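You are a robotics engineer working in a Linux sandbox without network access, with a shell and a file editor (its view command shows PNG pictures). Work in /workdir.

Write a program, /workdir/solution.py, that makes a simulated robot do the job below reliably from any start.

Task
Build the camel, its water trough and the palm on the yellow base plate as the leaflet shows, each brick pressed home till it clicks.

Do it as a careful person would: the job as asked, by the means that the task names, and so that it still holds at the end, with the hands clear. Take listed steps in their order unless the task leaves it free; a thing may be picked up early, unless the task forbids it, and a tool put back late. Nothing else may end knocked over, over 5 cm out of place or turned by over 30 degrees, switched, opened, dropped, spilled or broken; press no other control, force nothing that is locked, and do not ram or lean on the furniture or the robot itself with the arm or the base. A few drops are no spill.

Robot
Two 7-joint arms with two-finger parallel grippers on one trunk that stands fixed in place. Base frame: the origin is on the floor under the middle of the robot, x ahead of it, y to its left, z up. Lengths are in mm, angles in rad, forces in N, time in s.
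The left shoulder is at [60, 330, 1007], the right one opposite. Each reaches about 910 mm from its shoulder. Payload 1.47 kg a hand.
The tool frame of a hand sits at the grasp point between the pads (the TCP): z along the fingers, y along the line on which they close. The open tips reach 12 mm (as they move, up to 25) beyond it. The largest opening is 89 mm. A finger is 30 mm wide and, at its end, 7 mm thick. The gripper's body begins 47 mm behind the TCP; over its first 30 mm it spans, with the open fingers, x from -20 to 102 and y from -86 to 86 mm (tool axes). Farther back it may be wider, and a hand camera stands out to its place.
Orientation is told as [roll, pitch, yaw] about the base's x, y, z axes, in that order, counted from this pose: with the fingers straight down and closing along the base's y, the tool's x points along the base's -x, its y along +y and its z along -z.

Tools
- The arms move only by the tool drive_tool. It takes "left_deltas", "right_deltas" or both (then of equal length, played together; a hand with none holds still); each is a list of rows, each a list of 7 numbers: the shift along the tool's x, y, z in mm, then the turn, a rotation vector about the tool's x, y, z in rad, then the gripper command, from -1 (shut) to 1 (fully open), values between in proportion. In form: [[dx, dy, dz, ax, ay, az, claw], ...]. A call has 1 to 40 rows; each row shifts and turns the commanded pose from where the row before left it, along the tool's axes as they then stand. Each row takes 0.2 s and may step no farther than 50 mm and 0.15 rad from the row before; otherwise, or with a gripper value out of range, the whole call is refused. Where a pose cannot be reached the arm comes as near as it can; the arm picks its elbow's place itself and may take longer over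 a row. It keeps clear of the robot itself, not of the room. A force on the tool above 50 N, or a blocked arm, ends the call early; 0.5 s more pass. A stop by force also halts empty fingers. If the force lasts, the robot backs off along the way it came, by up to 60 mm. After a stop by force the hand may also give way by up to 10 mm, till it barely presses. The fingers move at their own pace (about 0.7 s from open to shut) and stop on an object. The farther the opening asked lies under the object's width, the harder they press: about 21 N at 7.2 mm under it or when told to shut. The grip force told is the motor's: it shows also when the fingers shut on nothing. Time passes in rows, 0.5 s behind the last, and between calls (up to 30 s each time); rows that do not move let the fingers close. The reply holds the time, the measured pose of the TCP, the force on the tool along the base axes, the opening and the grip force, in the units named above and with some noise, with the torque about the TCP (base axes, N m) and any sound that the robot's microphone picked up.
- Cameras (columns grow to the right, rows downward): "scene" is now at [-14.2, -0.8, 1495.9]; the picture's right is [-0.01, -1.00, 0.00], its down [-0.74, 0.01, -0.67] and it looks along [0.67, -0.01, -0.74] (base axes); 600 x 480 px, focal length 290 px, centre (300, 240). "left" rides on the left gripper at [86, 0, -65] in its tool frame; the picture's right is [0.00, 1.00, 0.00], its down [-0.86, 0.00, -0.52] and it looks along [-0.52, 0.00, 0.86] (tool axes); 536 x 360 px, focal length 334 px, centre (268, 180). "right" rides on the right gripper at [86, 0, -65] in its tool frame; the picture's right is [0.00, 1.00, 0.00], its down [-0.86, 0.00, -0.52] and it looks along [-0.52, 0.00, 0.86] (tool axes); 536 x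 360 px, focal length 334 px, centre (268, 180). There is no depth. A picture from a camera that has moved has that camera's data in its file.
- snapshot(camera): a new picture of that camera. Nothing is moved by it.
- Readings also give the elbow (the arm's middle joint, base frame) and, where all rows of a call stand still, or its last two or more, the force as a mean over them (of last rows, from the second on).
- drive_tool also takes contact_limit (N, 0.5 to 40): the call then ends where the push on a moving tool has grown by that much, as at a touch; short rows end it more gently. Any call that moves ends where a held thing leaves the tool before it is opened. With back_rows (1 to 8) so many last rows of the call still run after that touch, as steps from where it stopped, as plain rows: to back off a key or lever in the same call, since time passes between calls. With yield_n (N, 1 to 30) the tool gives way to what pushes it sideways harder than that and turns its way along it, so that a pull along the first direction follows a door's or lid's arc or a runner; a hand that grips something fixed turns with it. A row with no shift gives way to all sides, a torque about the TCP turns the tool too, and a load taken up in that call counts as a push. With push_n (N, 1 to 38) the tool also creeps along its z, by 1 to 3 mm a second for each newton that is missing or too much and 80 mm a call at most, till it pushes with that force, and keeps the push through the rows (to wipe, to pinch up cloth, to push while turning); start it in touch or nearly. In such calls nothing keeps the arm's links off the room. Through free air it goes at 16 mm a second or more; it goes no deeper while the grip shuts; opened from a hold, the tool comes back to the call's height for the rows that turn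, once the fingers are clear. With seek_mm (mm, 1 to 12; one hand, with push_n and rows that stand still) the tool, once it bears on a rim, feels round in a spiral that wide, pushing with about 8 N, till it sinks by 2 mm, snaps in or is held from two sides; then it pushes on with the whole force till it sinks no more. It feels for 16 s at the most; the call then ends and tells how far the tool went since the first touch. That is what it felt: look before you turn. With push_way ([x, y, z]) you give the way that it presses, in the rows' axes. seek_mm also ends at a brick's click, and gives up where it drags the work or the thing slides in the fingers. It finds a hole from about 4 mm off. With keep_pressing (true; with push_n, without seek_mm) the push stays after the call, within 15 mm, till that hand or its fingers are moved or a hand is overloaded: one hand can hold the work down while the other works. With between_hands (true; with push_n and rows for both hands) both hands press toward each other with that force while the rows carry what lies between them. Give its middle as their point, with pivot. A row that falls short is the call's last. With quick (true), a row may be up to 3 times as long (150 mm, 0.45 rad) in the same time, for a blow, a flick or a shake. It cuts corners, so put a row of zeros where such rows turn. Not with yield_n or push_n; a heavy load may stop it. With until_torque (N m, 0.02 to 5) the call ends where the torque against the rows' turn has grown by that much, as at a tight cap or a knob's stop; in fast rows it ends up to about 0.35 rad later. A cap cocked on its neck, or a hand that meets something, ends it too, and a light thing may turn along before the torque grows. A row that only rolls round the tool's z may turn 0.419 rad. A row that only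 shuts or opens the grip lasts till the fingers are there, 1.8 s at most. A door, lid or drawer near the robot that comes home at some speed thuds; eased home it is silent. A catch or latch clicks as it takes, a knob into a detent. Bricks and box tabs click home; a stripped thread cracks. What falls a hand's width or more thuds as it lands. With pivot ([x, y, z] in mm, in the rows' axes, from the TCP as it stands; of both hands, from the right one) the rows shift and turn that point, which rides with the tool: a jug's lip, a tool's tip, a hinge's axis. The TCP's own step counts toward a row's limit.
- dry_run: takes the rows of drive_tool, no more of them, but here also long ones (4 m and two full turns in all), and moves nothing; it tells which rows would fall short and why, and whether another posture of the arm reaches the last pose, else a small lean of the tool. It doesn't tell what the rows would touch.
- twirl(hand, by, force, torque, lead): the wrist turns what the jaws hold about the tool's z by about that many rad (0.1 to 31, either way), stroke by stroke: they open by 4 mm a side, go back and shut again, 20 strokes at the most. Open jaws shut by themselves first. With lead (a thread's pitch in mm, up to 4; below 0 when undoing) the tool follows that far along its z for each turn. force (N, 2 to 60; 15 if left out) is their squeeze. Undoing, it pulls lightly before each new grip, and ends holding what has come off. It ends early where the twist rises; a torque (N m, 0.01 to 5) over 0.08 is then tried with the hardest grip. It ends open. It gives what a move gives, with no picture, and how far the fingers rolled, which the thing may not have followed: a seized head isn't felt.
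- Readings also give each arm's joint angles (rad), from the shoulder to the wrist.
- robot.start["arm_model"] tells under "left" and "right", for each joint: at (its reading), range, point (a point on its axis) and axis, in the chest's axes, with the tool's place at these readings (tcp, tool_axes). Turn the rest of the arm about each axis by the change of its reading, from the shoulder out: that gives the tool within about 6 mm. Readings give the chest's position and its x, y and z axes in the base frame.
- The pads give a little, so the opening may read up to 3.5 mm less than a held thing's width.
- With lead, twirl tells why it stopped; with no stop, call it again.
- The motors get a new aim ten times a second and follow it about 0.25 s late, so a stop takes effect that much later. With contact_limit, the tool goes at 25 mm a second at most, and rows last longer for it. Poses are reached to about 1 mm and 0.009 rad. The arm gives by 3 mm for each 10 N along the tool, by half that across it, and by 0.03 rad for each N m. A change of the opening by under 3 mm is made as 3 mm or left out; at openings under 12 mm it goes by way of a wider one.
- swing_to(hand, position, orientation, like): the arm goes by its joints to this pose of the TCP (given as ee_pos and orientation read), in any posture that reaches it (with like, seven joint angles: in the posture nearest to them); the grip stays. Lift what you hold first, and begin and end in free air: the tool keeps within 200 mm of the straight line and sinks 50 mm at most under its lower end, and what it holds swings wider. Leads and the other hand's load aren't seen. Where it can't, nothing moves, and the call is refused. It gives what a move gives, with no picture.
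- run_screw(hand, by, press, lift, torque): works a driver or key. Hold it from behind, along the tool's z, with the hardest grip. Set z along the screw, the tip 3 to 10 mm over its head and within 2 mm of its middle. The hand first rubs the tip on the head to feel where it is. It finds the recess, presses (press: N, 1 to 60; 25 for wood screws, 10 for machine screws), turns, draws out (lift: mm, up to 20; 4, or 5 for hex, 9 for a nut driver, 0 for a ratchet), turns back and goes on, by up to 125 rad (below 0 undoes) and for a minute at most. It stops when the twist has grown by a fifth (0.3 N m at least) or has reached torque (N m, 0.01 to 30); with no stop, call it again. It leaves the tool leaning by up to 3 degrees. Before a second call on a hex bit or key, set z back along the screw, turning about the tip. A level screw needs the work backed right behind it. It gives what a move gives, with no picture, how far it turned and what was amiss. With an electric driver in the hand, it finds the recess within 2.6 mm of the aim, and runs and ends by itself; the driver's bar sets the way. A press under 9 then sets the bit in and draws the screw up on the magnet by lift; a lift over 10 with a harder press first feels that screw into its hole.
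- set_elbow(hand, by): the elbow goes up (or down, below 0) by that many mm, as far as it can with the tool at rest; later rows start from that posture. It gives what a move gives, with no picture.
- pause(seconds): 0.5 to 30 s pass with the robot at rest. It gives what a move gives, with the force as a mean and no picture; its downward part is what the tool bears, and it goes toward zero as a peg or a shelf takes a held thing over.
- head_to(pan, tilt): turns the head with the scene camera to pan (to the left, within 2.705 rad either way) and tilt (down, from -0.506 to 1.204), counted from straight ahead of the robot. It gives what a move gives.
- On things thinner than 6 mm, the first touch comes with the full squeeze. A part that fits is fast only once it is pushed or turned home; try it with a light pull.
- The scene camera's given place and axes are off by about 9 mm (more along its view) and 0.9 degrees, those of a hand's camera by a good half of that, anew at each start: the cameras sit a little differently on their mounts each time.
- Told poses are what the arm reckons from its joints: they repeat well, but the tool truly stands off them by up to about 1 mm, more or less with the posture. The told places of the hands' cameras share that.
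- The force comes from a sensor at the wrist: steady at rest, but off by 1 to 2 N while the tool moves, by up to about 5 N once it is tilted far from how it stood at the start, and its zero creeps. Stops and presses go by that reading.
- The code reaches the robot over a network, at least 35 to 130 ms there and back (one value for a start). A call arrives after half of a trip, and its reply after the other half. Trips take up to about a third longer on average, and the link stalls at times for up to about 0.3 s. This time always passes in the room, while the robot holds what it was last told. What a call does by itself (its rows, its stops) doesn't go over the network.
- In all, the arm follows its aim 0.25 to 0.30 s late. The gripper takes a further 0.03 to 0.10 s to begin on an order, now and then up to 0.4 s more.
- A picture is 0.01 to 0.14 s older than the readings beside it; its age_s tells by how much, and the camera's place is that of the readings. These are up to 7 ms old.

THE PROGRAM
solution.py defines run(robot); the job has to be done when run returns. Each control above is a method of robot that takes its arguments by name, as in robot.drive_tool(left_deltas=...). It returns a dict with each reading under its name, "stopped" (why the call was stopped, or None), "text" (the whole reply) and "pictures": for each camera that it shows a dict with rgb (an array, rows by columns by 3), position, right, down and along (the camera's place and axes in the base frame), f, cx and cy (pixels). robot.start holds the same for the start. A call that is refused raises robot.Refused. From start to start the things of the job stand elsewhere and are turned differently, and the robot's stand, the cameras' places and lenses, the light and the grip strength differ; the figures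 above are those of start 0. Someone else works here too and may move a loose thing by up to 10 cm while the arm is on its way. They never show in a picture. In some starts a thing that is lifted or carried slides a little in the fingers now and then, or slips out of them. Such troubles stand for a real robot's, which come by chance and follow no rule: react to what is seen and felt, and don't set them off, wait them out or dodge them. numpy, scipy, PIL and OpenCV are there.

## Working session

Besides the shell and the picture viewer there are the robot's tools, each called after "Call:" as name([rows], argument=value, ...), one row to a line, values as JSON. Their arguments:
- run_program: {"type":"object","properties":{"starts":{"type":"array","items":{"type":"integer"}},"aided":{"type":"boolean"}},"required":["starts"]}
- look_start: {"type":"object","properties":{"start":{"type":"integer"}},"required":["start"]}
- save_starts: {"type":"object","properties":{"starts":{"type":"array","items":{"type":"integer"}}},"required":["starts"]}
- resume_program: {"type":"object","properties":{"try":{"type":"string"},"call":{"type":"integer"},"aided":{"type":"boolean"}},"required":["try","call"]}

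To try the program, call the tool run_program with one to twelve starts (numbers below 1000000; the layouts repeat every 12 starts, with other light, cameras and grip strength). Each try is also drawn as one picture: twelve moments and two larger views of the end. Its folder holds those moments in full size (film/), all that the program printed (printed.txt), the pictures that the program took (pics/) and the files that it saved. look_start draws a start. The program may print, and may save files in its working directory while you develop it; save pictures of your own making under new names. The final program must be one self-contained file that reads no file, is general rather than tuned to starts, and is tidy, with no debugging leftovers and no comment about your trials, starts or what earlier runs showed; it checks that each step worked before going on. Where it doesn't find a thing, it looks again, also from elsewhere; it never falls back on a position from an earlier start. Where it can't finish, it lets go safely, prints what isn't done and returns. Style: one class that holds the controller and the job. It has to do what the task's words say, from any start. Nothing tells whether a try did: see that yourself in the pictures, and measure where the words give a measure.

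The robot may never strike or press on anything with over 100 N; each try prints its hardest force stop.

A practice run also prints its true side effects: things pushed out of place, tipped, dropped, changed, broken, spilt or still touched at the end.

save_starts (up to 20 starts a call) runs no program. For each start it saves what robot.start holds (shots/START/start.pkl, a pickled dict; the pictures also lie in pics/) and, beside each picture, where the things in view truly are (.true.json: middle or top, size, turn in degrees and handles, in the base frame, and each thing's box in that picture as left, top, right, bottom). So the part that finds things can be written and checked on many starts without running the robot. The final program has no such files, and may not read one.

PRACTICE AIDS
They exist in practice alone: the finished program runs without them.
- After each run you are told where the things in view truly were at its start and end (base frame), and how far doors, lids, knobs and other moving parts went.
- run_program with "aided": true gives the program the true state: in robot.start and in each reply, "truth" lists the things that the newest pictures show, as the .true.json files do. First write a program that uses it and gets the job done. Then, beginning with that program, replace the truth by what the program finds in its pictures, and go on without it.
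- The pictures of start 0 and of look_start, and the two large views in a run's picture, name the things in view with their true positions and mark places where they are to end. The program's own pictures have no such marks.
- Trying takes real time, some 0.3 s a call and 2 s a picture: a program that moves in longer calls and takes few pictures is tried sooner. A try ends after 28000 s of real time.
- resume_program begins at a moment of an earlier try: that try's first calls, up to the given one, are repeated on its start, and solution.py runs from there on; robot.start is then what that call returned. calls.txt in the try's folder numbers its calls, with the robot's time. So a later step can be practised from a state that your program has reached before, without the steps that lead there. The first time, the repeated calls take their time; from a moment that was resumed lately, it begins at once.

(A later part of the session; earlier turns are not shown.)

```bash
cd /workdir && sed -n 381,740p b_core.py
```

```text
        """Takes the hand up and to its side, and raises its elbow again if that has wandered."""
        side = np.sign(self.shoulder[hand][1])
        goal = tool(self.shoulder[hand] + (500, side * 170, -15), -np.pi / 2)
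        self.active = hand
        there = self.approach(hand, goal)
        joints = self.reading[hand + "_joint angles"]
        if there is not None and (joints[1] < 0.1 or abs(joints[2]) > 0.6) and apart(goal, self.pose(hand)) < 100:
            angles = Rotation.from_matrix((goal @ frame(turn=(0, np.pi, 0)))[:3, :3]).as_euler("xyz")
            with suppress(self.robot.Refused):
                self.call("swing_to", hand=hand, position=goal[:3, 3].tolist(), orientation=angles.tolist(),
                          like=[-0.3, 0.4, 0, 1.4, 0, 1.3, -1.5 * side])
                self.aim[hand] = goal
                self.catch_up(hand, 4)
        if self.held is None:
            self.active = None
        return there

    # ------------------------------------------------------------ seeing

    def look(self, hand):
        """A picture from the hand, once it has come to rest."""
        self.call("pause", seconds=0.5)
        self.catch_up(hand, 1.5)
        view = make_view(self.call("snapshot", camera=hand)["pictures"][hand], self.mount[hand])
        self.check_hold()
        view.tool, view.marked = self.pose(hand), None
        for side in (1, -1):
            finger = apply(view.tool, finger_points(self.reading[hand + "_width"], side))
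            view.free[grown(shadow(view, finger), 2)] = 0
        return view

    def overview(self, hand, spot, distance, headings=(-90, 90, 0, -45, 45, -135, 135, 180)):
        """Looks at a spot on the table from about that far, from the first side that the hand can get to."""
        for heading, pitch in product(np.radians(headings), np.radians((0, 15, -15))):
            pose = flat(*spot[:2], self.table, heading) @ frame(turn=(0, -pitch, 0)) @ DOWN
            aside = 0.4 * distance if self.held and self.held.shape == "2x8" else 0
            pose = pose @ flat(0.42 * distance - 86, aside, 65 - 0.91 * distance)
            opening = None if self.held else WIDE
            if self.reaches(hand, pose) and self.room(apply(pose, hand_points(WIDE))) > 15:
                if self.travel(hand, pose, opening):
                    return self.look(hand)
        return None

    def scan_scene(self):
        """The scene picture with a first guess of the plate in it."""
        for pan, tilt in ((0, 0.82), (0, 0.65), (0.4, 0.82), (-0.4, 0.82)):
            self.call("head_to", pan=pan, tilt=tilt)
            view = make_view(self.call("snapshot", camera="scene")["pictures"]["scene"])
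            spots = ground_map(view, self.table)
            region = (abs(spots[..., 0] - 750) < 250) & (abs(spots[..., 1]) < 500)
            for patch in patches(view, grown(yellow(balanced(view, region)) & region, 1), self.table + 8, 5000):
                if 190 < patch.length < 260:
                    return view, raised(patch.pose, -8)
        raise RuntimeError("the yellow base plate can't be seen")

    def fit_model(self, view, screens=()):
        """Fits the plate with what is built on it near its known pose; true if it is there."""
        screens = self.screens() + self.carried() + list(screens)
        start = flat(*self.plate[:2, 3], self.table, yaw_of(self.plate))
        pose = search(view, self.built, turned(start, (0, -1.5, 1.5)), 6, screens, coarse=2)
        pose = refine(view, self.built, pose, (3, 3, 1, 0.002, 0.002, 0.03), screens)
        scores = [quality(view, self.built, other, screens) for other in stud_steps(pose)]
        if scores[0] < max(0.45, max(scores) - 0.04):
            return False
        self.plate = pose
        return True

    def fit_hold(self, view):
        """Fits how the held brick sits between the pads, where it may have slid; true if it is seen there."""
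        pads = view.tool @ frame((0, 0, 15), (np.pi / 2, 0, 0))
        parts = [(self.held.shape, inv(pads) @ view.tool @ self.held.hold)]
        fits = [refine(view, parts, pads, (1, 0.3, 0.3, 0.005, 0.005, 0.01))]
        fits.append(search(view, parts, turned(pads, range(-30, 31, 3)), 14, coarse=2))
        fits[1] = refine(view, parts, fits[1], (3, 3, 0.3, 0.005, 0.005, 0.05))
        scores = [quality(view, parts, pose) for pose in fits]
        slid = int(scores[1] > scores[0] + 0.015)
        if scores[slid] > 0.4:
            self.held.hold = inv(view.tool) @ fits[slid] @ parts[0][1]
        return scores[slid] > 0.4

    def spot_model(self, view, heights=(0,)):
        """Finds the plate anywhere in a picture by its colour; true if it is there."""
        spots = ground_map(view, self.table)
        usable = (view.free > 0) & self.on_table(spots, 0) & ~silhouette(view, "leaflet", self.leaflet)
        if not usable.any():
            return False
        fits, screens = [], self.carried()
        for patch in patches(view, grown(yellow(balanced(view, usable)) & usable, 3), self.table + 8, 2000)[:2]:
            for height in heights:
                starts = turned(raised(patch.pose, height - 8), np.add.outer((0, 180), np.arange(-6, 7, 2)).ravel())
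                pose = search(view, self.built, starts, 24, screens, coarse=2)
                pose = refine(view, self.built, pose, (3, 3, 3, 0, 0, 0.03), screens)
                pose = count_studs(view, self.built, pose, screens)
                pose = refine(view, self.built, pose, (3, 3, 3, 0, 0, 0.03), screens)
                fits.append((quality(view, self.built, pose, screens), pose))
        score, pose = max(fits, key=lambda fit: fit[0], default=(0, None))
        if score > 0.42:
            if len(self.built) == 1 and np.sin(yaw_of(pose)) > 0:
                pose = pose @ flat(0, 0, 0, np.pi)
            self.plate = pose
        return score > 0.42

    def find_model(self, hand):
        """Looks for the plate around its last known place."""
        for shift, headings in (((0, 0), (180, 0, -90, 90)), ((0, -110), (-90, 0)), ((0, 110), (90, 0))):
            view = self.overview(hand, self.plate[:2, 3] + shift, 380, headings)
            if view is not None and self.spot_model(view):
                return view
        raise RuntimeError("the base plate is lost")

    def calibrate(self, hand):
        """Finds how the hand's camera really sits, from views of the plate on all sides."""
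        for _ in range(3):
            view = self.overview(hand, self.plate[:2, 3], 340, (-90, 90, 0) if hand == "right" else (90, -90, 0))
            if view is not None and self.spot_model(view, (0, -12, 12)):
                views = self.views_round(hand, view)
                if len(views) >= 4 and self.solve_mount(hand, views) < 0.8:
                    return views
            self.mount[hand] = SAME
            self.park(hand)
            self.plate = self.scan_scene()[1]
        raise RuntimeError(f"the {hand} camera can't be calibrated on the plate")

    def views_round(self, hand, first):
        views = []
        bearing = self.bearing(hand, self.plate)
        centre = self.plate[:3, 3] + (-55 * np.cos(bearing), -55 * np.sin(bearing), 95)
        for roll in (None, *np.radians((-135, -45, 45, 135)) * (1 if hand == "right" else -1)):
            if roll is not None and not self.travel(hand, tool(centre, bearing + roll)):
                continue
            view = first if roll is None else self.look(hand)
            pose = search(view, PLATE, turned(self.plate, (-1, 0, 1)), 14, coarse=2)
            for _ in range(2):
                pose = count_studs(view, PLATE, refine(view, PLATE, pose, (4, 4, 4, 0.02, 0.02, 0.02)))
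            if quality(view, PLATE, pose) > 0.45:
                view.plate, view.told = inv(view.camera) @ pose, view.camera @ inv(self.mount[hand])
                views.append(view)
                self.solve_mount(hand, views)
        return views

    def solve_mount(self, hand, views):
        """Fits the camera's mount and the plate's pose to the views; gives the mean error left."""
        corners, start = MODELS["plate"].corners, flat(*self.plate[:2, 3], self.table, yaw_of(self.plate))

        def errors(v):
            plate, mount = start @ flat(v[6], v[7], 0, v[8]), frame(v[:3], v[3:6])
            misses = [(apply(view.told @ mount @ view.plate, corners) - apply(plate, corners)).ravel()
                      * (150 / norm(view.plate[:3, 3])) for view in views]
            return np.concatenate(misses + [v[:3] * 0.1, v[3:6] * 100])

        fit = least_squares(errors, np.zeros(9))
        self.mount[hand], self.plate = frame(fit.x[:3], fit.x[3:6]), start @ flat(fit.x[6], fit.x[7], 0, fit.x[8])
        for view in views:
            view.camera = view.told @ self.mount[hand]
        return abs(fit.fun).mean()

    def feel_table(self, hand, views):
        """Measures the table's height by touching a spot near the plate, which a look then shows to be bare."""
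        view, shifts = views[0], sorted(product(range(-180, 1, 20), range(-180, 181, 20)), key=norm)
        for _ in range(3):
            self.read_table(view)
            touches = (tool((*self.plate[:2, 3] + shift, self.table + tip(NARROW)), -np.pi / 2) for shift in shifts)
            touch = next((pose for pose in touches if self.on_table(pose[:3, 3], 30) and self.reaches(hand, pose, 20)
                          and self.room(apply(pose, hand_points(NARROW))) > 25), None)
            if touch is None or not self.travel(hand, raised(touch, 40), NARROW):
                break
            touched = self.move(hand, raised(touch, -25), step=2.5, contact_limit=3)
            error = self.pose(hand)[2, 3] - touch[2, 3]
            self.withdraw(hand, 60)
            view = self.look(hand)
            spots = project(view, apply(touch, list(product(range(-16, 17, 4), range(-12, 13, 4), [tip(NARROW)]))))
            if touched and coloured(sample(balanced(view, view.free > 0), spots)).mean() < 0.05:
                self.table += error
                self.solve_mount(hand, views)
                self.loose = []
                self.read_table(views[0])
                return
            view = self.find_model(hand)
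        raise RuntimeError("the table's height can't be felt")

    def explore(self):
        """Finds the table, the plate and the leaflet, and calibrates both hands' cameras."""
        for hand in HANDS:
            self.park(hand)
        scene, self.plate = self.scan_scene()
        guess = self.plate
        self.front, self.half_width = table_front(scene, guess)
        self.leaflet = locate(scene, LEAFLET, turned(flat(guess[0, 3] + 180, guess[1, 3], self.table),
                                                     range(-33, 34, 3)), 220, coarse=2)[0]
        views = self.calibrate("right")
        shift = flat(*(self.plate - guess)[:2, 3], 0)
        self.front, self.leaflet = shift @ self.front, shift @ self.leaflet
        self.feel_table("right", views)
        self.front[2, 3] = self.leaflet[2, 3] = self.table
        view = self.overview("right", self.leaflet[:2, 3] - (70, 0), 400, (180, 135, -90))
        if view is not None:
            pose, score = locate(view, LEAFLET, turned(self.leaflet, np.arange(-6, 6.1, 0.75)), 35, coarse=2)
            self.leaflet = pose if score > 0.45 else self.leaflet
            self.read_table(view)
        self.survey("right")
        self.calibrate("left")
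        self.survey("left")

    def survey(self, hand, headings=None):
        """Looks over the hand's side of the table; gives the views."""
        side, views = np.sign(self.shoulder[hand][1]), []
        for y in (130, 280, 430):
            view = self.overview(hand, apply(self.front, (165, side * y, 0)), 370,
                                 headings or (side * 90, -side * 90, 0))
            if view is not None:
                self.read_table(view)
                views.append(view)
        return views

    def read_table(self, view):
        """Brings the list of loose bricks up to date from a hand's picture; finds those that stand on the table."""
        view.scale = view.f / norm(ground(view, view.centre, self.table) - view.camera[:3, 3])
        spots = ground_map(view, self.table)
        ranges = norm(spots - view.camera[:3, 3], axis=2)
        view.fixed = self.model_parts() + self.carried() + [("leaflet", self.leaflet)]
        view.seen = (view.free > 0) & (ranges < 520) & ~covered(view, view.fixed)
        unknown = view.seen & self.on_table(spots, 8)
        if unknown.sum() < 2000:
            return
        view.shares = balanced(view, unknown)
        self.loose = [brick for brick in self.loose if self.follow(view, brick)]
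        marked = coloured(view.shares) | (norm(view.field, axis=2) > 0.5)
        view.marked = marked = shrunk(grown(marked & unknown, 4 * view.scale), 4 * view.scale)
        for _ in range(30):
            marked = marked & ~covered(view, self.screens())
            depth = inwardness(marked) * ranges / view.f
            pixel = np.unravel_index(depth.argmax(), depth.shape)
            if depth[pixel] < 8.5:
                break
            spot = ground(view, pixel[::-1], self.table + 12)
            self.identify(view, flat(*spot[:2], self.table))
            marked &= norm(spots - spots[pixel], axis=2) > 12

    def near(self, brick):
        """The parts that may hide some of a brick."""
        parts = self.screens(brick) + self.model_parts()
        return [part for part in parts if 20 < apart(part[1], brick.place) < 150] + self.carried()

    def follow(self, view, brick):
        """Fits a known brick anew where the picture shows it well; false if it has gone."""
        if share_seen(view, brick.shape, brick.place) < 0.8:
            return True
        distance, colour = norm(view.camera[:3, 3] - brick.place[:3, 3]), brick.colour
        pose = flat(*brick.place[:2, 3], self.table)
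        parts = [(brick.shape, inv(pose) @ brick.place)]
        pose, score = locate(view, parts, turned(pose, (0, -3, 3)), 4, self.near(brick))
        if score < 0.4:
            return score > 0.25 and distance > 1.2 * brick.distance
        if distance < 1.2 * brick.distance:
            brick.place = pose @ parts[0][1]
        if not brick.fallen:
            note_colour(view, brick)
            if distance < 0.9 * brick.distance or brick.colour != colour:
                self.choose_shape(view, brick)
        return True

    def choose_shape(self, view, brick):
        """Of the bricks of its colour that could stand there, takes the one with most edges in the picture."""
        fits, screens = [], self.near(brick)
        for shape in sorted({step.shape for step in STEPS if step.colour == brick.colour}):
            half, parts = MODELS[shape].half, [(shape, SAME)]
            starts = turned(brick.place, range(0, 360 // len(symmetries(shape)), 90))
            pose, score = locate(view, parts, starts, half[0] - 3, screens, 2)
            if (abs(apply(inv(pose), brick.place[:3, 3])[:2]) < half).all():
                fits.append((score, len(agreement(view, parts, pose, screens)), shape, pose))
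        if not fits:
            return False
        level = 0.62 * max(fit[0] for fit in fits)
        score, _, shape, pose = max(fits, key=lambda fit: (fit[0] - level) * fit[1])
        if score < 0.45 or share_seen(view, shape, pose) < 0.9:
            return False
        brick.shape, brick.place, brick.distance = shape, pose, norm(view.camera[:3, 3] - pose[:3, 3])
        return True

    def identify(self, view, spot):
        """Lists the brick that stands at a spot, if one does."""
        brick = SimpleNamespace(shape="2x2", place=spot, colour=None, purity=-1.0, fallen=False)
        brick.place = locate(view, [("2x2", SAME)], turned(spot, range(0, 90, 6)), 14, self.near(brick), 2)[0]
        note_colour(view, brick)
        if self.choose_shape(view, brick):
            points = apply(brick.place, MODELS[brick.shape].points)
            if all(gap(points, *part) > -4 for part in self.screens()):
                self.loose.append(brick)

    # ------------------------------------------------------------ missing bricks

    def lacks(self, wanted):
        """Whether fewer bricks of that kind are known than are still needed."""
        return name(wanted) in Counter(map(name, STEPS[len(self.built) - 1:])) - Counter(map(name, self.loose))

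    def strays(self, view, colour):
        """How many mm deep each pixel lies in a patch of the colour that no known part accounts for."""
        parts = self.model_parts() + self.screens()
        colours = ["yellow"] + [brick.colour for brick in STEPS[:len(self.built) - 1] + self.loose]
        mask = (colours_of(view.shares) == colour) & (view.marked | covered(view, parts)) & (view.free > 0)
        mask = shrunk(grown(mask, 2 * view.scale), 2 * view.scale)
        mask &= ~covered(view, [part for part, own in zip(parts, colours) if own == colour])
        return inwardness(mask) / view.scale

    def seek(self, wanted, spot):
        """Looks at a spot from three sides for a brick that may lie in any way, on anything; true once it is listed."""
        hand, views = self.nearest_hands(flat(*spot[:2], self.table))[0], []
        for heading in self.headings[:3]:
            view = self.overview(hand, spot, 290, np.add(heading, (0, 45, -45, 180)))
            if view is not None:
                self.fit_model(view)
                self.read_table(view)
                if not self.lacks(wanted):
                    return True
                views += [view] * (view.marked is not None)
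        return len(views) > 1 and self.fit_stray(views, wanted, spot)

    def fit_stray(self, views, wanted, spot):
        """Finds where the views' stray patches meet in space and fits the brick there; true if it is listed."""
        grid = np.mgrid[-160:161:4, -160:161:4, 8:170:4].reshape(3, 81, -1).transpose(1, 2, 0)
        grid = grid + (*spot[:2], self.table)
        depths = np.array([sample(np.pad(self.strays(view, wanted.colour)[1:-1, 1:-1], 1), project(view, grid))
                           for view in views]).reshape(len(views), -1)
        grid = grid.reshape(-1, 3)
        scores = np.minimum(depths, 7).sum(0) - 0.01 * (grid[:, 2] - self.table)
        for _ in range(3):
            if scores.max() < 6:
                break
            near = norm(grid - grid[scores.argmax()], axis=1) < 2 * MODELS[wanted.shape].half[0]
            core = near & (scores > 0.85 * scores.max())
            middle = grid[core].mean(0)
            screens = [part for part in self.model_parts() + self.screens() if gap(middle[None], *part) < 60]
            order = np.argsort(-depths[:, core].mean(1))
            place, score = lying_pose([views[i] for i in order], wanted.shape, middle, screens)
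            if score > 0.42 and self.room(body_points(wanted.shape, place)) > -4:
                self.loose.append(SimpleNamespace(colour=wanted.colour, shape=wanted.shape, place=place,
                                                  purity=1.0, distance=290, fallen=True))
                return True
            scores[near] = 0
        return False

    def hunt(self, wanted, spots=()):
        """Looks for a missing brick at the spots, then all over the table, then on the model."""
        if any(self.seek(wanted, spot) for spot in spots):
            return
        self.headings.append(self.headings.pop(0))
        for brick in self.loose:
            doubt(brick)
        for hand in self.nearest_hands(self.pose(self.active or "right")):
            for view in self.survey(hand, self.headings):
                if not self.lacks(wanted):
                    return
                depth = self.strays(view, wanted.colour) if view.marked is not None else np.zeros((1, 1))
                pixel = np.unravel_index(depth.argmax(), depth.shape)
                if depth[pixel] > 6 and self.seek(wanted, ground(view, pixel[::-1], self.table + 12)):
                    return
        if self.lacks(wanted):
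            self.seek(wanted, self.plate[:3, 3])
```

```bash
cd /workdir && cat c_job.py
```

```text
    # ------------------------------------------------------------ taking and putting down

    def forget(self, brick):
        self.loose = [other for other in self.loose if other is not brick]

    def clearance(self, hand, pose, width, brick=None):
        """The room that the open hand and the wrist have at a grip and on the way in; negative out of reach."""
        if not (self.reaches(hand, pose) and self.reaches(hand, pose @ BACK)):
            return -1.0
        wrist = pose[:3, 3] - 247 * pose[:3, 2]
        inward = np.cross(pose[:3, 2], np.cross(self.shoulder[hand] - wrist, pose[:3, 2]))
        knuckle = wrist + 76 * inward / norm(inward) + 55 * np.vstack([np.eye(3), -np.eye(3)])
        points = hand_points(width + SPARE)
        points = np.vstack([apply(pose, points), apply(pose @ BACK, points), knuckle])
        return self.room(points, brick) if points[:, 2].min() > self.table + 0.8 else -1.0

    def pick(self, hand, brick, grip, hold):
        """Takes a loose brick after a close look at it; true if it is in the hand."""
        width, wanted = width_in(hold, brick.shape), name(brick)
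        for _ in range(3):
            planned = brick.place
            if not self.travel(hand, planned @ grip @ BACK, width + SPARE):
                return False
            doubt(brick)
            self.read_table(self.look(hand))
            if not any(brick is other for other in self.loose) or name(brick) != wanted:
                return False
            if self.clearance(hand, brick.place @ grip, width, brick) < 1.5:
                return False
            if apart(planned, brick.place) < 5 and norm(turn_of(inv(planned) @ brick.place)) < 0.15:
                break
        pose = brick.place @ grip
        self.forget(brick)
        self.move(hand, pose @ flat(0, 0, -32))
        if not self.move(hand, pose, contact_limit=5):
            brick.hold = hold.copy()
            brick.hold[::2, 3] = (inv(self.pose(hand)) @ brick.place)[::2, 3]
            self.set_opening(hand, 0)
            if self.grips(hand, width):
                self.held = brick
            else:
                self.set_opening(hand, max(width, self.reading[hand + "_width"]) + SPARE)
        self.move(hand, raised(self.pose(hand), 4), step=4)
        self.move(hand, pose @ BACK, step=20)
        if self.held is None:
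            self.read_table(self.look(hand))
        return self.held is not None

    def let_go(self, hand):
        """Opens the hand a little and draws it back; gives the brick, with its place."""
        brick, self.held = self.held, None
        brick.place = self.pose(hand) @ brick.hold
        self.set_opening(hand, min(width_in(brick.hold, brick.shape) + SPARE, WIDE))
        goal = self.pose(hand) @ BACK
        for _ in range(2):
            if not self.move(hand, goal, step=15):
                break
        return brick

    def let_down(self):
        """Lowers what may still be in the hand straight down until it touches, lets go, and looks for the brick."""
        hand, brick, self.held = self.active, self.held, None
        pose = self.pose(hand)
        if self.call("pause", seconds=0.5)[hand + "_width"] > 5:
            self.move(hand, raised(pose, self.table + tip(0) - pose[2, 3]), step=5, contact_limit=2.5)
            self.set_opening(hand, min(self.reading[hand + "_width"] + SPARE, WIDE))
        self.withdraw(hand, 45)
        self.hunt(brick, [(pose @ brick.hold)[:3, 3]])

    def free_place(self, hand, brick, hold):
        """The nearest place to set a brick down from which it can be taken straight to the model."""
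        spots = apply(self.front, [(x, y, 0) for x in range(45, 300, 15) for y in range(-520, 521, 15)])
        spots = [spot for spot in spots if self.reaches(hand, tool(spot + 30 * UP, 0), 25)]
        others = [(*part, 0) for part in self.screens(brick)] + [("plate", place, 25) for place in self.plate_way()]
        number = max(number for number, step in enumerate(STEPS) if name(step) == name(brick))
        lying, width = setting_down(hold, brick.shape), width_in(hold, brick.shape)
        for margin, spot in product((26, 16), sorted(spots, key=lambda spot: norm(spot - brick.place[:3, 3]))):
            if any(gap(spot[None] + UP, shape, place) < margin + extra + 16 for shape, place, extra in others):
                continue
            yaw = yaw_of(brick.place) if lying[2, 2] > 0.99 else self.bearing(hand, flat(*spot))
            for level in turned(flat(*spot, yaw), (0, 45, -45, 90, -90, 135, -135, 180)):
                points, pose = body_points(brick.shape, level @ lying), level @ lying @ inv(hold)
                moved = SimpleNamespace(shape=brick.shape, place=level)
                if (self.reaches(hand, pose) and self.on_table(points, 22).all()
                        and all(gap(points, shape, place) > margin + extra for shape, place, extra in others)
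                        and self.clearance(hand, pose, width, brick) > 6
                        and any(way.cost < 20 for way in self.ways(moved, number, brick, self.site))):
                    return level @ lying
        return None

    def put_down(self):
        """Sets the held brick down on a free place; one that had toppled is tilted so far that it rights itself."""
        hand, brick = self.active, self.held
        for _ in range(4):
            place = self.free_place(hand, brick, brick.hold)
            if place is None or not self.travel(hand, place @ inv(brick.hold) @ BACK):
                break
            view = self.look(hand)
            self.fit_hold(view)
            self.read_table(view)
            pose = place @ inv(brick.hold)
            if self.room(apply(pose, self.outline(hand))) < 5:
                continue
            self.move(hand, raised(pose, 10), step=15, contact_limit=5)
            self.move(hand, raised(pose, -4), step=2, contact_limit=2.5)
            if self.pose(hand)[2, 3] < pose[2, 3] + 6:
                self.let_go(hand)
                if place[2, 2] < 0.99:
                    return self.hunt(brick, [place[:3, 3]])
                brick.place, brick.fallen = flat(*brick.place[:2, 3], self.table, yaw_of(brick.place)), False
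                return self.loose.append(brick)
            self.withdraw(hand, 45)
        return self.let_down()

    def shift(self, brick):
        """Moves a brick to a free place, turning it towards upright; false if no hand can take it."""
        face = int(np.argmax([(brick.place @ face)[2, 2] for face in FACES]))
        grips = [(grip, inv(aligned)) for grip, aligned in moving_grips(brick.shape, face)]
        if face:
            grips.sort(key=lambda grip: not tips_upwards(setting_down(grip[1], brick.shape), brick.shape))
        for least, (grip, hold), hand in product((4, 1.8), grips, self.nearest_hands(brick.place)):
            if (self.clearance(hand, brick.place @ grip, width_in(hold, brick.shape), brick) > least
                    and self.free_place(hand, brick, hold) is not None):
                if self.pick(hand, brick, grip, hold):
                    self.put_down()
                return True
        return False

    def nearest_hands(self, place):
        return sorted(HANDS, key=lambda hand: norm(place[:3, 3] - self.shoulder[hand]))

    # ------------------------------------------------------------ the working place

    def can_press(self, hand, pose):
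        return self.reaches(hand, pose) and gap(apply(pose, hand_points(50)), "leaflet", self.leaflet) > 5

    def workable(self, plate):
        """Whether both hands can press home all bricks that are left with the plate there."""
        return self.on_table(body_points("plate", plate), 5).all() and all(
            any(self.can_press(hand, plate @ pose) for pose in pressing_poses(number))
            for hand in HANDS for number in range(len(self.built) - 1, len(STEPS)))

    def plate_way(self, site=None):
        """The plate's poses on the straight way from where it is to the working place."""
        site = self.site if site is None else site
        start = np.r_[self.plate[:2, 3], self.table, yaw_of(self.plate)]
        way = np.r_[site[:2, 3] - start[:2], 0, wrapped(yaw_of(site) - start[3])]
        count = int(max(norm(way[:2]), 110 * abs(way[3])) / 8) + 1
        return [flat(*(start + share * way)) for share in np.linspace(0, 1, count + 1)[1:]]

    def blockers(self, site):
        way = self.plate_way(site)
        points = {id(brick): body_points(brick.shape, brick.place) for brick in self.loose}
        return [brick for brick in self.loose if gap(points[id(brick)], "plate", site) < 16
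                or min(gap(points[id(brick)], "plate", place) for place in way) < 6]

    def choose_site(self):
        """A working place near the table's edge, between the shoulders, with few bricks in the way."""
        middle = np.mean([self.shoulder[hand][1] for hand in HANDS]) - self.front[1, 3]
        sites = [self.front @ flat(x, middle + y, 0, side * np.pi / 2) for side in (-1, 1)
                 for x, y in product((85, 100, 70, 55), (15, 30, 0, 45, -15))]
        sites = [site for site in sites if abs(wrapped(yaw_of(site) - yaw_of(self.plate))) < 2 and self.workable(site)]
        if not sites:
            raise RuntimeError("there is no place for the plate that both hands reach")
        return min(sites, key=lambda site: len(self.blockers(site)))

    def plate_grips(self):
        """Tool poses on the plate to slide it by, with the width they grip: its own edges, or a brick on it."""
        width, grips = 2 * MODELS["plate"].half[1], []
        for pitch, along, yaw in product((0, 20, -20, 40), (0, 40, -40, 80, -80, 96, -96), (0, np.pi)):
            pose = flat(along, 0, 0, yaw) @ frame(turn=(0, -np.radians(pitch), 0)) @ DOWN @ flat(0, 0, -tip(width))
            grips.append((raised(pose, 1 + 15 * abs(pose[2, 0])), width, width + 18))
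        for number, step in enumerate(STEPS[:len(self.built) - 1]):
            for pose in pressing_poses(number):
                width = width_in(inv(pose) @ step.place, step.shape)
                grips.append((pose, width, width + SPARE))
        return [(grip, width, opening) for grip, width, opening in grips
                if all(gap(apply(grip, hand_points(opening)), *part) > 2 for part in self.built)]

    def bring_plate(self):
        """Slides the plate, with all that is on it, to the working place."""
        for (grip, width, opening), hand in product(self.plate_grips(), HANDS):
            poses = [place @ grip for place in [self.plate] + self.plate_way()]
            points = hand_points(opening)
            if all(self.reaches(hand, pose) and self.room(apply(pose, points), model=False) > 3 for pose in poses):
                break
        else:
            raise RuntimeError("no hand can take the plate")
        planned = self.plate
        if not self.travel(hand, planned @ grip @ BACK, opening):
            return
        view = self.look(hand)
        if not self.fit_model(view):
            self.read_table(self.find_model(hand))
            return
        self.read_table(view)
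        if self.blockers(self.site):
            return
        pose = flat(*self.plate[:2, 3], self.table, yaw_of(self.plate)) @ grip
        self.move(hand, raised(pose, 25))
        if not self.move(hand, pose, contact_limit=5) or self.pose(hand)[2, 3] < pose[2, 3] + 2:
            self.set_opening(hand, 0)
            if self.grips(hand, width):
                way = [raised(place @ grip, 2.5) for place in [self.plate] + self.plate_way()]
                self.drive(hand, way + [self.site @ grip], contact_limit=10)
                self.plate = self.pose(hand) @ inv(grip)
            self.set_opening(hand, opening)
        self.withdraw(hand, 45)
        if not self.fit_model(self.look(hand)):
            self.find_model(hand)

    # ------------------------------------------------------------ building

    def ways(self, brick, number, but=None, plate=None):
        """The ways to take a loose brick and press it home in one go, each with a cost."""
        step, plate = STEPS[number], self.plate if plate is None else plate
        for hand, (rank, pose), turn in product(HANDS, enumerate(pressing_poses(number)), symmetries(step.shape)):
            seat = step.place @ turn
            grip = inv(seat) @ pose
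            if self.can_press(hand, plate @ pose):
                room = self.clearance(hand, brick.place @ grip, width_in(inv(grip), step.shape), but or brick)
                if room > 2:
                    roll = self.split(hand, brick.place @ grip)[3] - self.split(hand, plate @ pose)[3]
                    yield SimpleNamespace(hand=hand, brick=brick, grip=grip, seat=seat,
                                          cost=6 * rank + 4 * max(7 - room, 0) + 2 * abs(roll))

    def sits_well(self, hand, way):
        """Whether the brick, as it now sits in the hand, can still be pressed home."""
        slid = self.held.hold @ way.grip
        pose = way.seat @ inv(self.held.hold)
        points = apply(pose, hand_points(width_in(self.held.hold, self.held.shape) + SPARE))
        return (norm(turn_of(slid)) < 0.06 and abs(slid[0, 3]) < 3.5 and self.held.hold[2, 3] < 37
                and self.reaches(hand, self.plate @ pose) and min(gap(points, *part) for part in self.built) > 1.2)

    def line_up(self, hand, way):
        """Brings the held brick near its studs and sees both at once; false if that can't be done as things stand.

        The longest brick would hide the whole plate, so it is kept to the side for that.
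        """
        top = max(place[2, 3] for _, place in self.built) + HEIGHT + STUD_HEIGHT - way.seat[2, 3]
        height = max(top + 12, 18) if apart(self.pose(hand), self.plate @ way.seat) > 55 else 18
        aside = -45 * np.sign(self.plate[0, 1]) if self.held.shape == "2x8" else 0
        for _ in range(6):
            goal = self.plate @ flat(2.5, aside, height) @ way.seat @ inv(self.held.hold)
            if apart(goal, self.pose(hand)) > 8:
                if not self.travel(hand, goal):
                    return False
            elif self.move(hand, goal, contact_limit=5):
                self.withdraw(hand, 30)
            view = self.look(hand)
            if not self.fit_hold(view):
                return False
            if not self.fit_model(view):
                self.read_table(self.find_model(hand))
                height = max(top + 12, 18)
                continue
            if not self.sits_well(hand, way):
                return False
            miss = inv(self.plate @ flat(2.5, aside, 18) @ way.seat) @ view.tool @ self.held.hold
            if norm(miss[:2, 3]) < 1.5 and abs(miss[2, 3]) < 4:
                return True
            height = 18
        return False

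    def push(self, hand, goal, limit):
        """Presses down from where the hand is until a click or a force.

        The soft arm slides outward and tilts under load, so each stroke makes up for both.
        Gives the click, how far the brick sank, and its last height over the goal.
        """
        start, rest, levels, joints = self.aim[hand], self.force(hand) * (1, 1, 0), [], self.joints
        bearing = self.bearing(hand, goal)
        slant = -np.array([0.35 * np.cos(bearing), 0.35 * np.sin(bearing), 1])
        shift, tilt, force = np.zeros(3), np.zeros(3), self.force(hand) - rest
        for _ in range(16):
            shift += np.clip(0.8 * (limit - force[2]), 1.5, 3) * slant + 0.25 * force * (1, 1, 0)
            tilt -= 0.6 * turn_of(self.pose(hand) @ inv(goal)) * (1, 1, 0)
            stopped = self.drive(hand, [frame(start[:3, 3] + shift, tilt) @ frame(turn=turn_of(start))])
            force, level = self.force(hand) - rest, self.pose(hand)[2, 3] - goal[2, 3]
            if force[2] > 2:
                levels.append(level)
            sunk = levels[0] - level if levels else 0.0
            if stopped or self.joints > joints or force[2] > limit or (self.held and force[2] > 13 and sunk < 0.25):
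                break
        self.drive(hand, [flat(*(self.pose(hand) - goal)[:3, 3]) @ goal])
        return SimpleNamespace(clicked=self.joints > joints, sunk=sunk, level=level)

    def press(self, hand, goal):
        """Steers the held brick onto its studs and presses; None if it meets something on the way."""
        foot, shift, rest = (0, 0, self.held.hold[2, 3]), np.zeros(3), self.force(hand)[2]
        if apart(self.pose(hand), goal) > 8 and self.move(hand, raised(goal, 16), step=12, contact_limit=5):
            return None
        for height in (11, 8.4, 7.1, 5.8, 4.5, 3.2, 1.9):
            self.drive(hand, [flat(*shift) @ raised(goal, height)])
            push, miss = self.force(hand)[2] - rest, apply(self.pose(hand), foot) - apply(goal, foot)
            if miss[2] > 7 and push > 3:
                return None
            if miss[2] < 5.5 and push > 1.2:
                break
            shift -= (0.5 if height > 8 else 0.3) * miss * (1, 1, 0)
        return self.push(hand, goal, 18)

    def hangs_on(self, hand, way):
        """Whether the model has come up with the lifted brick, which then is part way on its studs."""
        view, fits = self.look(hand), []
        lifted = view.tool @ self.held.hold
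        for pose in (self.plate, lifted @ inv(raised(way.seat, 3))):
            pose = refine(view, self.built, pose, (2, 2, 2, 0.02, 0.02, 0.02), self.carried())
            fits.append((quality(view, self.built, pose, self.carried()), (inv(pose @ way.seat) @ lifted)[2, 3]))
        score, height = max(fits)
        return score > 0.4 and height < 6

    def seat_brick(self, hand, way):
        """Presses the held brick onto its studs; gives what the last press showed, or None if it won't go on.

        The picture tells least about the brick's distance from the camera. Where the brick comes to
        rest on top of the studs, the height of that touch tells the rest.
        """
        nearer = 0.6
        for nudge in ((0, 0), (0, 0), (-0.4, 0), (0.4, 0), (0, 0.5), (0, -0.5)):
            if not self.line_up(hand, way):
                return None
            sight = (86, 0, -50) - self.held.hold[:3, 3]
            sight /= norm(sight)
            goal = self.plate @ flat(*nudge, 0) @ way.seat @ inv(flat(*nearer * sight) @ self.held.hold)
            result = self.press(hand, goal)
            if result is None:
                self.withdraw(hand, 25)
                return None
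            if result.clicked or result.sunk > 0.5 or self.held.shape == "2x8":
                return result
            nearer = np.clip(nearer + (result.level - STUD_HEIGHT) / sight[2], -1, 2)
            resting = self.aim[hand]
            self.withdraw(hand, 7)
            if self.hangs_on(hand, way):
                self.move(hand, resting, step=3, contact_limit=3)
                return result
        return None

    def standing_proud(self, hand, brick, seat):
        """Finds a brick that was let go on the model; gives how high it stands over its seat, or None."""
        view = self.look(hand)
        if not self.fit_model(view, [(brick.shape, self.plate @ seat)]):
            self.find_model(hand)
            return None
        parts, seat, screens = [(brick.shape, SAME)], self.plate @ seat, self.model_parts()
        fits = [refine(view, parts, raised(seat, height), (play, play, 1.5, 0.015, 0.015, play / 50), screens)
                for height, play in ((0, 0.05), (0, 1), (4, 1))]
        scores = [quality(view, parts, pose, screens) for pose in fits]
        if max(scores) < 0.4:
            return None
        brick.place = fits[np.argmax(scores)]
        return min(apply(inv(seat) @ pose, MODELS[brick.shape].studs)[:, 2].max() - HEIGHT
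                   for pose, score in zip(fits, scores) if score > max(scores) - 0.04)

    def press_from_above(self, hand, pose):
        """Presses on a brick's studs with the fingers together, until a click or a firm force."""
        goal = self.plate @ pose
        self.move(hand, raised(goal, 15), NARROW)
        self.move(hand, goal, step=3, contact_limit=3)
        self.push(hand, goal, 35)
        self.move(hand, raised(goal, 26), step=15)

    def press_again(self):
        """A joint has popped: presses on the uncovered bricks, newest first, until it has clicked home."""
        count = len(self.built) - 1
        for number in reversed(range(count)):
            step = STEPS[number]
            for shift, pose, hand in product((0, -6, 6), pressing_poses(number), HANDS):
                pose = on_studs(step, pose, shift)
                points = apply(raised(pose, 2), hand_points(NARROW))
                if (self.joints < count and self.reaches(hand, self.plate @ pose)
                        and all(gap(points, *part) > 1.5 for part in self.built)):
                    if self.travel(hand, self.plate @ raised(pose, 26), NARROW) and self.fit_model(self.look(hand)):
                        self.press_from_above(hand, pose)
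                    break
        if self.joints < count:
            print("All bricks were pressed firmly again, but one click is still missing.")
        self.joints = count

    def fit_brick(self, hand, way):
        """Builds the held brick in; true once it has clicked and is seen to be home."""
        if self.seat_brick(hand, way) is None:
            return False
        brick, count, pose = self.let_go(hand), len(self.built), way.seat @ way.grip
        for tries_left in (2, 1, 0):
            proud = self.standing_proud(hand, brick, way.seat)
            if proud is None:
                self.travel(hand, self.plate @ pose @ BACK)
            elif proud < 1.5 and (self.joints >= count or not tries_left):
                self.joints = min(self.joints, count)
                return True
            elif tries_left == 2 or tries_left and proud < 3.3:
                self.press_from_above(hand, on_studs(STEPS[count - 1], pose))
        if self.joints >= count:
            raise RuntimeError(f"the {name(brick)} has clicked but doesn't sit right")
        brick.fallen = True
        self.loose.append(brick)
        return False

    def build_step(self):
        """Builds the next brick in, or else brings it or what is in its way to a better place."""
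        number = len(self.built) - 1
        step = STEPS[number]
        bricks = [brick for brick in self.loose if name(brick) == name(step)]
        ways = [way for brick in bricks if not brick.fallen for way in self.ways(brick, number)]
        if ways:
            way = min(ways, key=lambda way: way.cost + 8 * (way.hand != self.active)
                      + apart(way.brick.place, self.plate) / 20)
            if self.pick(way.hand, way.brick, way.grip, inv(way.grip)) and self.fit_brick(way.hand, way):
                self.built.append((step.shape, step.place))
            return
        neighbours = [other for other, brick in product(self.loose, bricks) if other is not brick
                      and gap(body_points(brick.shape, brick.place), other.shape, other.place) < 22]
        if not any(self.shift(brick) for brick in bricks + neighbours):
            self.loose = [brick for brick in self.loose if name(brick) != name(step)]
            self.hunt(step)

    def advance(self):
        """Does the next thing that brings the job on."""
        if self.held is not None:
            return self.put_down()
        for step in STEPS[len(self.built) - 1:]:
            if self.lacks(step) and name(step) not in self.hunted:
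                self.hunt(step)
                self.hunted |= {name(step)} if self.lacks(step) else set()
        self.site = self.plate if self.workable(self.plate) else self.choose_site()
        fallen = [brick for brick in self.loose if brick.fallen]
        if any(self.shift(brick) for brick in fallen + self.blockers(self.site)):
            return None
        if self.site is not self.plate:
            return self.bring_plate()
        if self.joints < len(self.built) - 1:
            return self.press_again()
        return self.build_step()

    def attempt(self, action):
        """Runs an action; if a brick slips out meanwhile, it is looked for."""
        try:
            action()
        except InterruptedError as trouble:
            print(f"Looking again, because {trouble}.")
            self.let_down()

    def inspect(self):
        """Sees from above that each uncovered brick is still in its place."""
        view = self.find_model(self.active or "right")
        parts = self.model_parts()
        for step, part in zip(STEPS, parts[1:]):
            values = agreement(view, [part], SAME, [other for other in parts if other is not part])
            if len(values) > 70 and values.mean() < 0.3:
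                raise RuntimeError(f"the {name(step)} has left its place")

    def build(self):
        self.explore()
        for count, step in enumerate(STEPS, 1):
            for _ in range(20):
                if len(self.built) == count:
                    self.attempt(self.advance)
            if len(self.built) == count:
                raise RuntimeError(f"the {name(step)} can't be put in place")
        if self.joints < len(STEPS):
            self.press_again()
        self.inspect()

    def run(self):
        try:
            self.build()
            print("The camel, its trough and the palm are built.")
        except (RuntimeError, self.robot.Refused) as trouble:
            left = ", ".join(name(step) for step in STEPS[len(self.built) - 1:])
            print(f"Not finished, because {trouble}. Bricks not built in: {left or 'none'}.")
        finally:
            if self.held is not None:
                self.attempt(self.put_down)
            if self.active is not None:
                self.park(self.active)


def run(robot):
    CamelBuilder(robot).run()
```

```bash
cd /workdir && cat dev.py dbg.py lg.sh sm.py ed.py
```

```text
# ================================================================ DEV WRAPPER
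import pickle, time, traceback, copy, base64, builtins
np.set_printoptions(precision=2, suppress=True, linewidth=220)
LOG = []
def pr(T): return str(np.r_[T[:3, 3], np.degrees(Rotation.from_matrix(T[:3, :3]).as_euler('xyz'))].round(2).tolist()).replace(',', '')
def fmt(a):
    if isinstance(a, np.ndarray) and a.shape == (4, 4): return pr(a)
    if isinstance(a, SimpleNamespace):
        if hasattr(a, 'grip'): return 'way(%s %s grip%s cost %.0f)' % (a.hand, fmt(a.brick), pr(a.grip), a.cost)
        if hasattr(a, 'colour'): return '<%s %s %s%s>' % (a.colour, a.shape, pr(a.place), ' FALLEN' * getattr(a, 'fallen', 0))
        if hasattr(a, 'clicked'): return '%s sunk %.1f level %.1f' % (a.clicked, a.sunk, a.level)
        return '<view>'
    if isinstance(a, float): return '%.2f' % a
    if isinstance(a, (list, tuple)): return '(' + ' '.join(fmt(x) for x in a) + ')'
    return str(a)[:100]
class Proxy:
    def __init__(s, robot): s.r, s.n, s.start, s.Refused, s.t, s.depth = robot, 0, robot.start, robot.Refused, robot.start['clock'], 0; s.f = open('log.txt', 'w'); s.ctx = None; s.truth = None
    def log(s, *a): s.f.write('%4d %6.1f %s%s\n' % (s.n, s.t, ' ' * s.depth, ' '.join(str(x) for x in a))); s.f.flush()
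    def __getattr__(s, k):
        def call(**kw):
            r = getattr(s.r, k)(**kw); s.n += 1; s.t = r.get('clock', s.t)
            if k != 'drive_tool' and r.get('heard'): s.log('HEARD', k, r['heard'])
            if r.get('truth'): s.truth = r['truth']
            if k == 'swing_to': s.log('SWING', kw['hand'], r[kw['hand'] + '_joint angles'], r['text'][-150:].replace('\n', ' '))
            if k == 'drive_tool':
                h = 'left' if 'left_deltas' in kw else 'right'; extra = ''
                if s.ctx is not None:
                    P = frame(r[h + '_ee_pos'], Rotation.from_euler('xyz', r[h + '_orientation']).as_rotvec()) @ frame(turn=(0, np.pi, 0))
                    extra = 'REL' + pr(inv(s.ctx) @ P)
                if extra or r['stopped'] or r.get('heard') or VERBOSE or 'out of reach' in r['text']:
                    s.log('.', h[0], len(kw[h + '_deltas']), extra or r[h + '_ee_pos'], 'F', r[h + '_force'], 'M', r[h + '_moment'], 'w', r[h + '_width'], 'g', r[h + '_gripper_force'], r.get('heard', ''), (r['stopped'] or '')[:90], 'OUT OF REACH' * ('out of reach' in r['text']))
            return r
        return call
VERBOSE = False
KEEP = 'mount table front half_width plate site leaflet built loose active held opening joints hunted'.split()
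def room_plate(s, p): return gap(np.r_[p[:2, 3], s.table + 3][None], 'plate', s.plate)
class Dev(CamelBuilder):
    shots = []; states = {}; drops = Counter()
    def state(s): return copy.deepcopy({k: getattr(s, k) for k in KEEP})
    def look(s, hand):
        v = super().look(hand); s.shots.append((s.robot.n, hand, v.tool, s.reading[hand + '_width'], s.state(), s.robot.truth)); s.robot.log('LOOK', hand, pr(v.tool), 'J', np.array(s.reading[hand + '_joint angles']), np.array(s.reading[hand + '_elbow']).round()); return v
    def fit_model(s, view, *a):
        ok = super().fit_model(view, *a); s.robot.log('model', ok, pr(s.plate), 'q %.2f' % quality(view, s.built, s.plate, s.screens() + s.carried())); return ok
    def fit_hold(s, view):
        old = s.held.hold; ok = super().fit_hold(view); s.robot.log('hold', ok, s.held.hold[:3, 3], 'change', pr(s.held.hold @ inv(old)), 'q %.2f' % quality(view, [(s.held.shape, SAME)], view.tool @ s.held.hold)); return ok
    def read_table(s, view):
        old = {id(b): (name(b), b) for b in s.loose}; t = time.time(); super().read_table(view)
        new = [fmt(b) for b in s.loose if id(b) not in old or old[id(b)][0] != name(b)]; gone = [fmt(b) for n, b in old.values() if not any(b is o for o in s.loose)]
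        if new or gone or time.time() - t > 2: s.robot.log('table', len(s.loose), 'new', new, 'gone', gone, '%.1fs' % (time.time() - t))
    def press(s, hand, goal):
        s.robot.ctx = goal
        try: r = super().press(hand, goal)
        finally: s.robot.ctx = None
        if r and r.clicked and PROBE:
            keep = s.plate, s.held.hold; seat = inv(s.plate) @ goal @ s.held.hold; v = s.look(hand); s.fit_hold(v); s.fit_model(v)
            s.robot.log('PROBE', hand, 'tool-frame bias', pr(s.held.hold @ inv(s.plate @ seat) @ v.tool), 'seat-frame', pr(inv(s.plate @ seat) @ v.tool @ s.held.hold))
        return r
    def press_from_above(s, hand, pose):
        s.robot.ctx = s.plate @ pose; j = s.joints
        try: super().press_from_above(hand, pose); return s.joints > j
        finally: s.robot.ctx = None
    def drive(s, hand, poses, opening=None, **options):
        if s.held is not None and DROP and len(poses) > 3 and not options and s.rng.random() < DROP and s.drops[name(s.held), len(s.built)] < 1 and len(s.built) not in NODROP:
            near = [i for i, p in enumerate(poses) if room_plate(s, p @ s.held.hold) < 25]
            i = s.rng.choice(near) if near and s.rng.random() < 0.75 else s.rng.integers(len(poses))
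            p = poses[i] @ s.held.hold
            if s.on_table(p[:3, 3], 55) and p[2, 3] > s.table + 25:
                s.drops[name(s.held), len(s.built)] += 1
                super().drive(hand, poses[:i + 1], opening); held, s.held = s.held, None
                t = s.rng.normal(0, 0.25, 3) * (s.rng.random() < 0.6)
                if s.rng.random() < 0.3 and s.room(apply(raised(s.aim[hand], 30) @ frame(turn=(0, -1, 0)), hand_points(40))) > 10: t = np.array([0, -1.0, 0])
                super().drive(hand, [raised(s.aim[hand], 30 * k / 8 * t.any()) @ frame(turn=t * k / 8) for k in range(1, 9)])
                s.robot.log('DEVDROP', name(held), pr(s.pose(hand) @ held.hold))
                super().drive(hand, [s.aim[hand]] * 3, min(WIDE, width_in(held.hold, held.shape) + 14)); super().drive(hand, [s.aim[hand]] * 3, 0); s.held = held; s.check_hold()
        return super().drive(hand, poses, opening, **options)
    def advance(s):
        s.states[s.robot.n] = s.state(); s.robot.log('== ADVANCE step', len(s.built), name(STEPS[len(s.built) - 1]), 'cpu %.0f' % time.process_time()); s.save(); return super().advance()
    def save(s): pickle.dump((s.shots, s.states), open('dev.pkl', 'wb'))
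def traced(n):
    inner = getattr(Dev, n)
    def f(s, *a, **k):
        s.robot.log('>', n, *[fmt(x) for x in a]); s.robot.depth += 1
        try: r = inner(s, *a, **k)
        finally: s.robot.depth -= 1
        if r is not None: s.robot.log('<', n, fmt(r))
        return r
    setattr(Dev, n, f)
for n in TRACE if 'TRACE' in dir() else 'calibrate feel_table survey pick put_down shift bring_plate line_up press hangs_on standing_proud press_from_above let_down hunt seek fit_stray press_again inspect find_model spot_model choose_site let_go'.split(): 
    if hasattr(Dev, n): traced(n)
_travel = Dev.travel
def travel(s, hand, goal, opening=None):
    ok = _travel(s, hand, goal, opening)
    if not ok: s.robot.log('TRAVEL FAILED', hand, pr(goal), 'at', pr(s.pose(hand)), s.reading[hand + '_joint angles'])
    return ok
Dev.travel = travel
DROP = 0; NODROP = (); PROBE = False; RESUME = None; STOP = 99
def run(robot):
    p = Proxy(robot); c = Dev(p); c.rng = np.random.default_rng(int(robot.start['pictures']['scene']['rgb'].sum()))
    if RESUME:
        for k, v in pickle.loads(base64.b64decode(RESUME)).items(): setattr(c, k, v)
        c.explore = lambda: None
    adv = c.advance
    def advance():
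        if len(c.built) > STOP: raise RuntimeError('dev stop')
        adv()
    c.advance = advance
    try: c.run()
    except Exception: p.log(traceback.format_exc()); print(traceback.format_exc()[-200:])
    c.save(); print('built', len(c.built) - 1, 'calls', p.n, 'clock', p.t, 'cpu %.0f' % time.process_time())
import sys,json,pickle,glob,time
exec(open('a_vis.py').read()+open('b_core.py').read()+open('c_job.py').read())
from t5 import pr,draw,mont
np.set_printoptions(precision=2,suppress=True,linewidth=200)
class Fake:
    start=pickle.load(open('shots/0/start.pkl','rb'))
_c={}
def shots(run):
    if run not in _c: _c[run]=pickle.load(open(f'runs/{run}/dev.pkl','rb'))[0]
    return _c[run]
def picture(run,n):
    S=shots(run); k=[s[0] for s in S].index(n); hand=S[k][1]
    j=sum(s[1]==hand for s in S[:k])
    f=[f for f in sorted(glob.glob(f'runs/{run}/pics/*_{hand}.png'),key=lambda f:int(f.split('/')[-1].split('_')[0])) if '/000_' not in f][j]
    p=json.load(open(f[:-3]+'json')); p['rgb']=cv2.imread(f)[:,:,::-1].copy(); return p,S[k]
def at(run,n):
    "controller state and view just after the look with call number n"
    import copy
    p,(n,hand,T,w,st,truth)=picture(run,n); c=CamelBuilder(Fake)
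    for k,v in copy.deepcopy(st).items(): setattr(c,k,v)
    c.reading=dict(c.reading); c.reading[hand+'_width']=w; c.reading[hand+'_ee_pos']=T[:3,3]
    c.reading[hand+'_orientation']=Rotation.from_matrix((T@frame(turn=(0,-np.pi,0)))[:3,:3]).as_euler('xyz')
    c.robot=SimpleNamespace(snapshot=lambda camera:{'pictures':{hand:p}},pause=lambda **k:c.reading); c.active=hand
    v=c.look(hand); v.truth=truth; v.p=p; return c,v
def overlay(c,v,scale=1.5):
    it=[([(b.shape,SAME)],b.place) for b in c.loose if apart(b.place,v.camera)<450]+[(c.built,c.plate)]
    if c.held is not None: it.append(([(c.held.shape,SAME)],v.tool@c.held.hold))
    return draw(v,it,scale)
if __name__=='__main__':
    run=sys.argv[1]; ns=eval(sys.argv[2]); sc=float(sys.argv[4]) if len(sys.argv)>4 else 1.5; ims=[]
    for n in ns:
        c,v=at(run,n); ims.append(overlay(c,v,sc) if len(sys.argv)<6 else cv2.resize(v.rgb.astype(np.uint8),None,fx=sc,fy=sc,interpolation=cv2.INTER_CUBIC))
    mont(ims,int(sys.argv[3]),'tmp/m.png',1,ns)
#!/bin/bash
# lg.sh RUN FROM TO [grep -v pattern] : compact log
awk -v a=$2 -v b=$3 '$1+0>=a && $1+0<=b' /workdir/runs/$1/log.txt | grep -v "${4:-XXXX}" | sed 's/orange/o/g; s/brown/b/g; s/np.float64//g; s/ 0.0 0.0 / /g; s/, / /g; s/stopped in row/STOP/; s/the force on the tool changed by as much.*/touch/; s/  */ /g' | cut -c1-${5:-150}
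"one line a start: what happened"
import sys,glob,re
for f in sorted(glob.glob(f'runs/{sys.argv[1]}_start*/log.txt'),key=lambda f:int(f.split('start')[1].split('/')[0])):
    L=open(f).read().split('\n'); out=[]; step=0
    for l in L:
        w=l.split()
        if len(w)<4: continue
        if '== ADVANCE' in l and w[5].isdigit(): step=int(w[5])
        ev=None
        if '< press False' in l: ev='miss(%s,%s)'%(w[6],w[8])
        elif 'DEVDROP' in l: ev='drop@'+w[0]
        elif '> let_down' in l and 'drop' not in (out[-1][1] if out else ''): ev='LOSE@'+w[0]
        elif '< fit_stray' in l: ev='stray'+w[4][0]
        elif '< seek' in l and not out[-1][1].startswith('stray'): ev='seek'+w[4][0]
        elif ' pop' in l: ev='POP@'+w[0]
        elif '> press_again' in l: ev='AGAIN@'+w[0]
        elif '> find_model' in l: ev='find@'+w[0]
        elif '< hangs_on True' in l: ev='HANG@'+w[0]
        elif '< press_from_above' in l: ev='above'+w[4][0]
        elif '> shift' in l: ev='sh'
        elif '> put_down' in l: ev='pd'
        elif '< pick False' in l: ev='PICKF@'+w[0]
        elif '< line_up False' in l: ev='LINEF@'+w[0]
        elif '> survey' in l and step: ev='SURVEY@'+w[0]
        elif 'SWING' in l: ev='swing'
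        elif 'TRAVEL FAILED' in l: ev='TRAVELF@'+w[0]
        elif '> bring_plate' in l: ev='bring'
        elif 'Traceback' in l: ev='CRASH'
        if ev: out.append((step,ev))
    s=''; last=None
    for st,ev in out[:150]: s+=(' | %d: '%st if st!=last else ' ')+ev; last=st
    print(f.split('/')[1][4:],'t',[l for l in L if l[:4].strip().isdigit()][-1].split()[1],'step',step,s.replace('sh pd','S'))
class Ed:
    def __init__(s,f): s.f=f; s.s=open(f).read()
    def rep(s,a,b):
        assert s.s.count(a)==1,(s.s.count(a),a); s.s=s.s.replace(a,b); return s
    def between(s,a,b,new):
        assert s.s.count(a)==1,(s.s.count(a),a); i=s.s.index(a); j=s.s.index(b,i+len(a)) if b else len(s.s); s.s=s.s[:i]+new+s.s[j:]; return s
    def save(s): open(s.f,'w').write(s.s)
```

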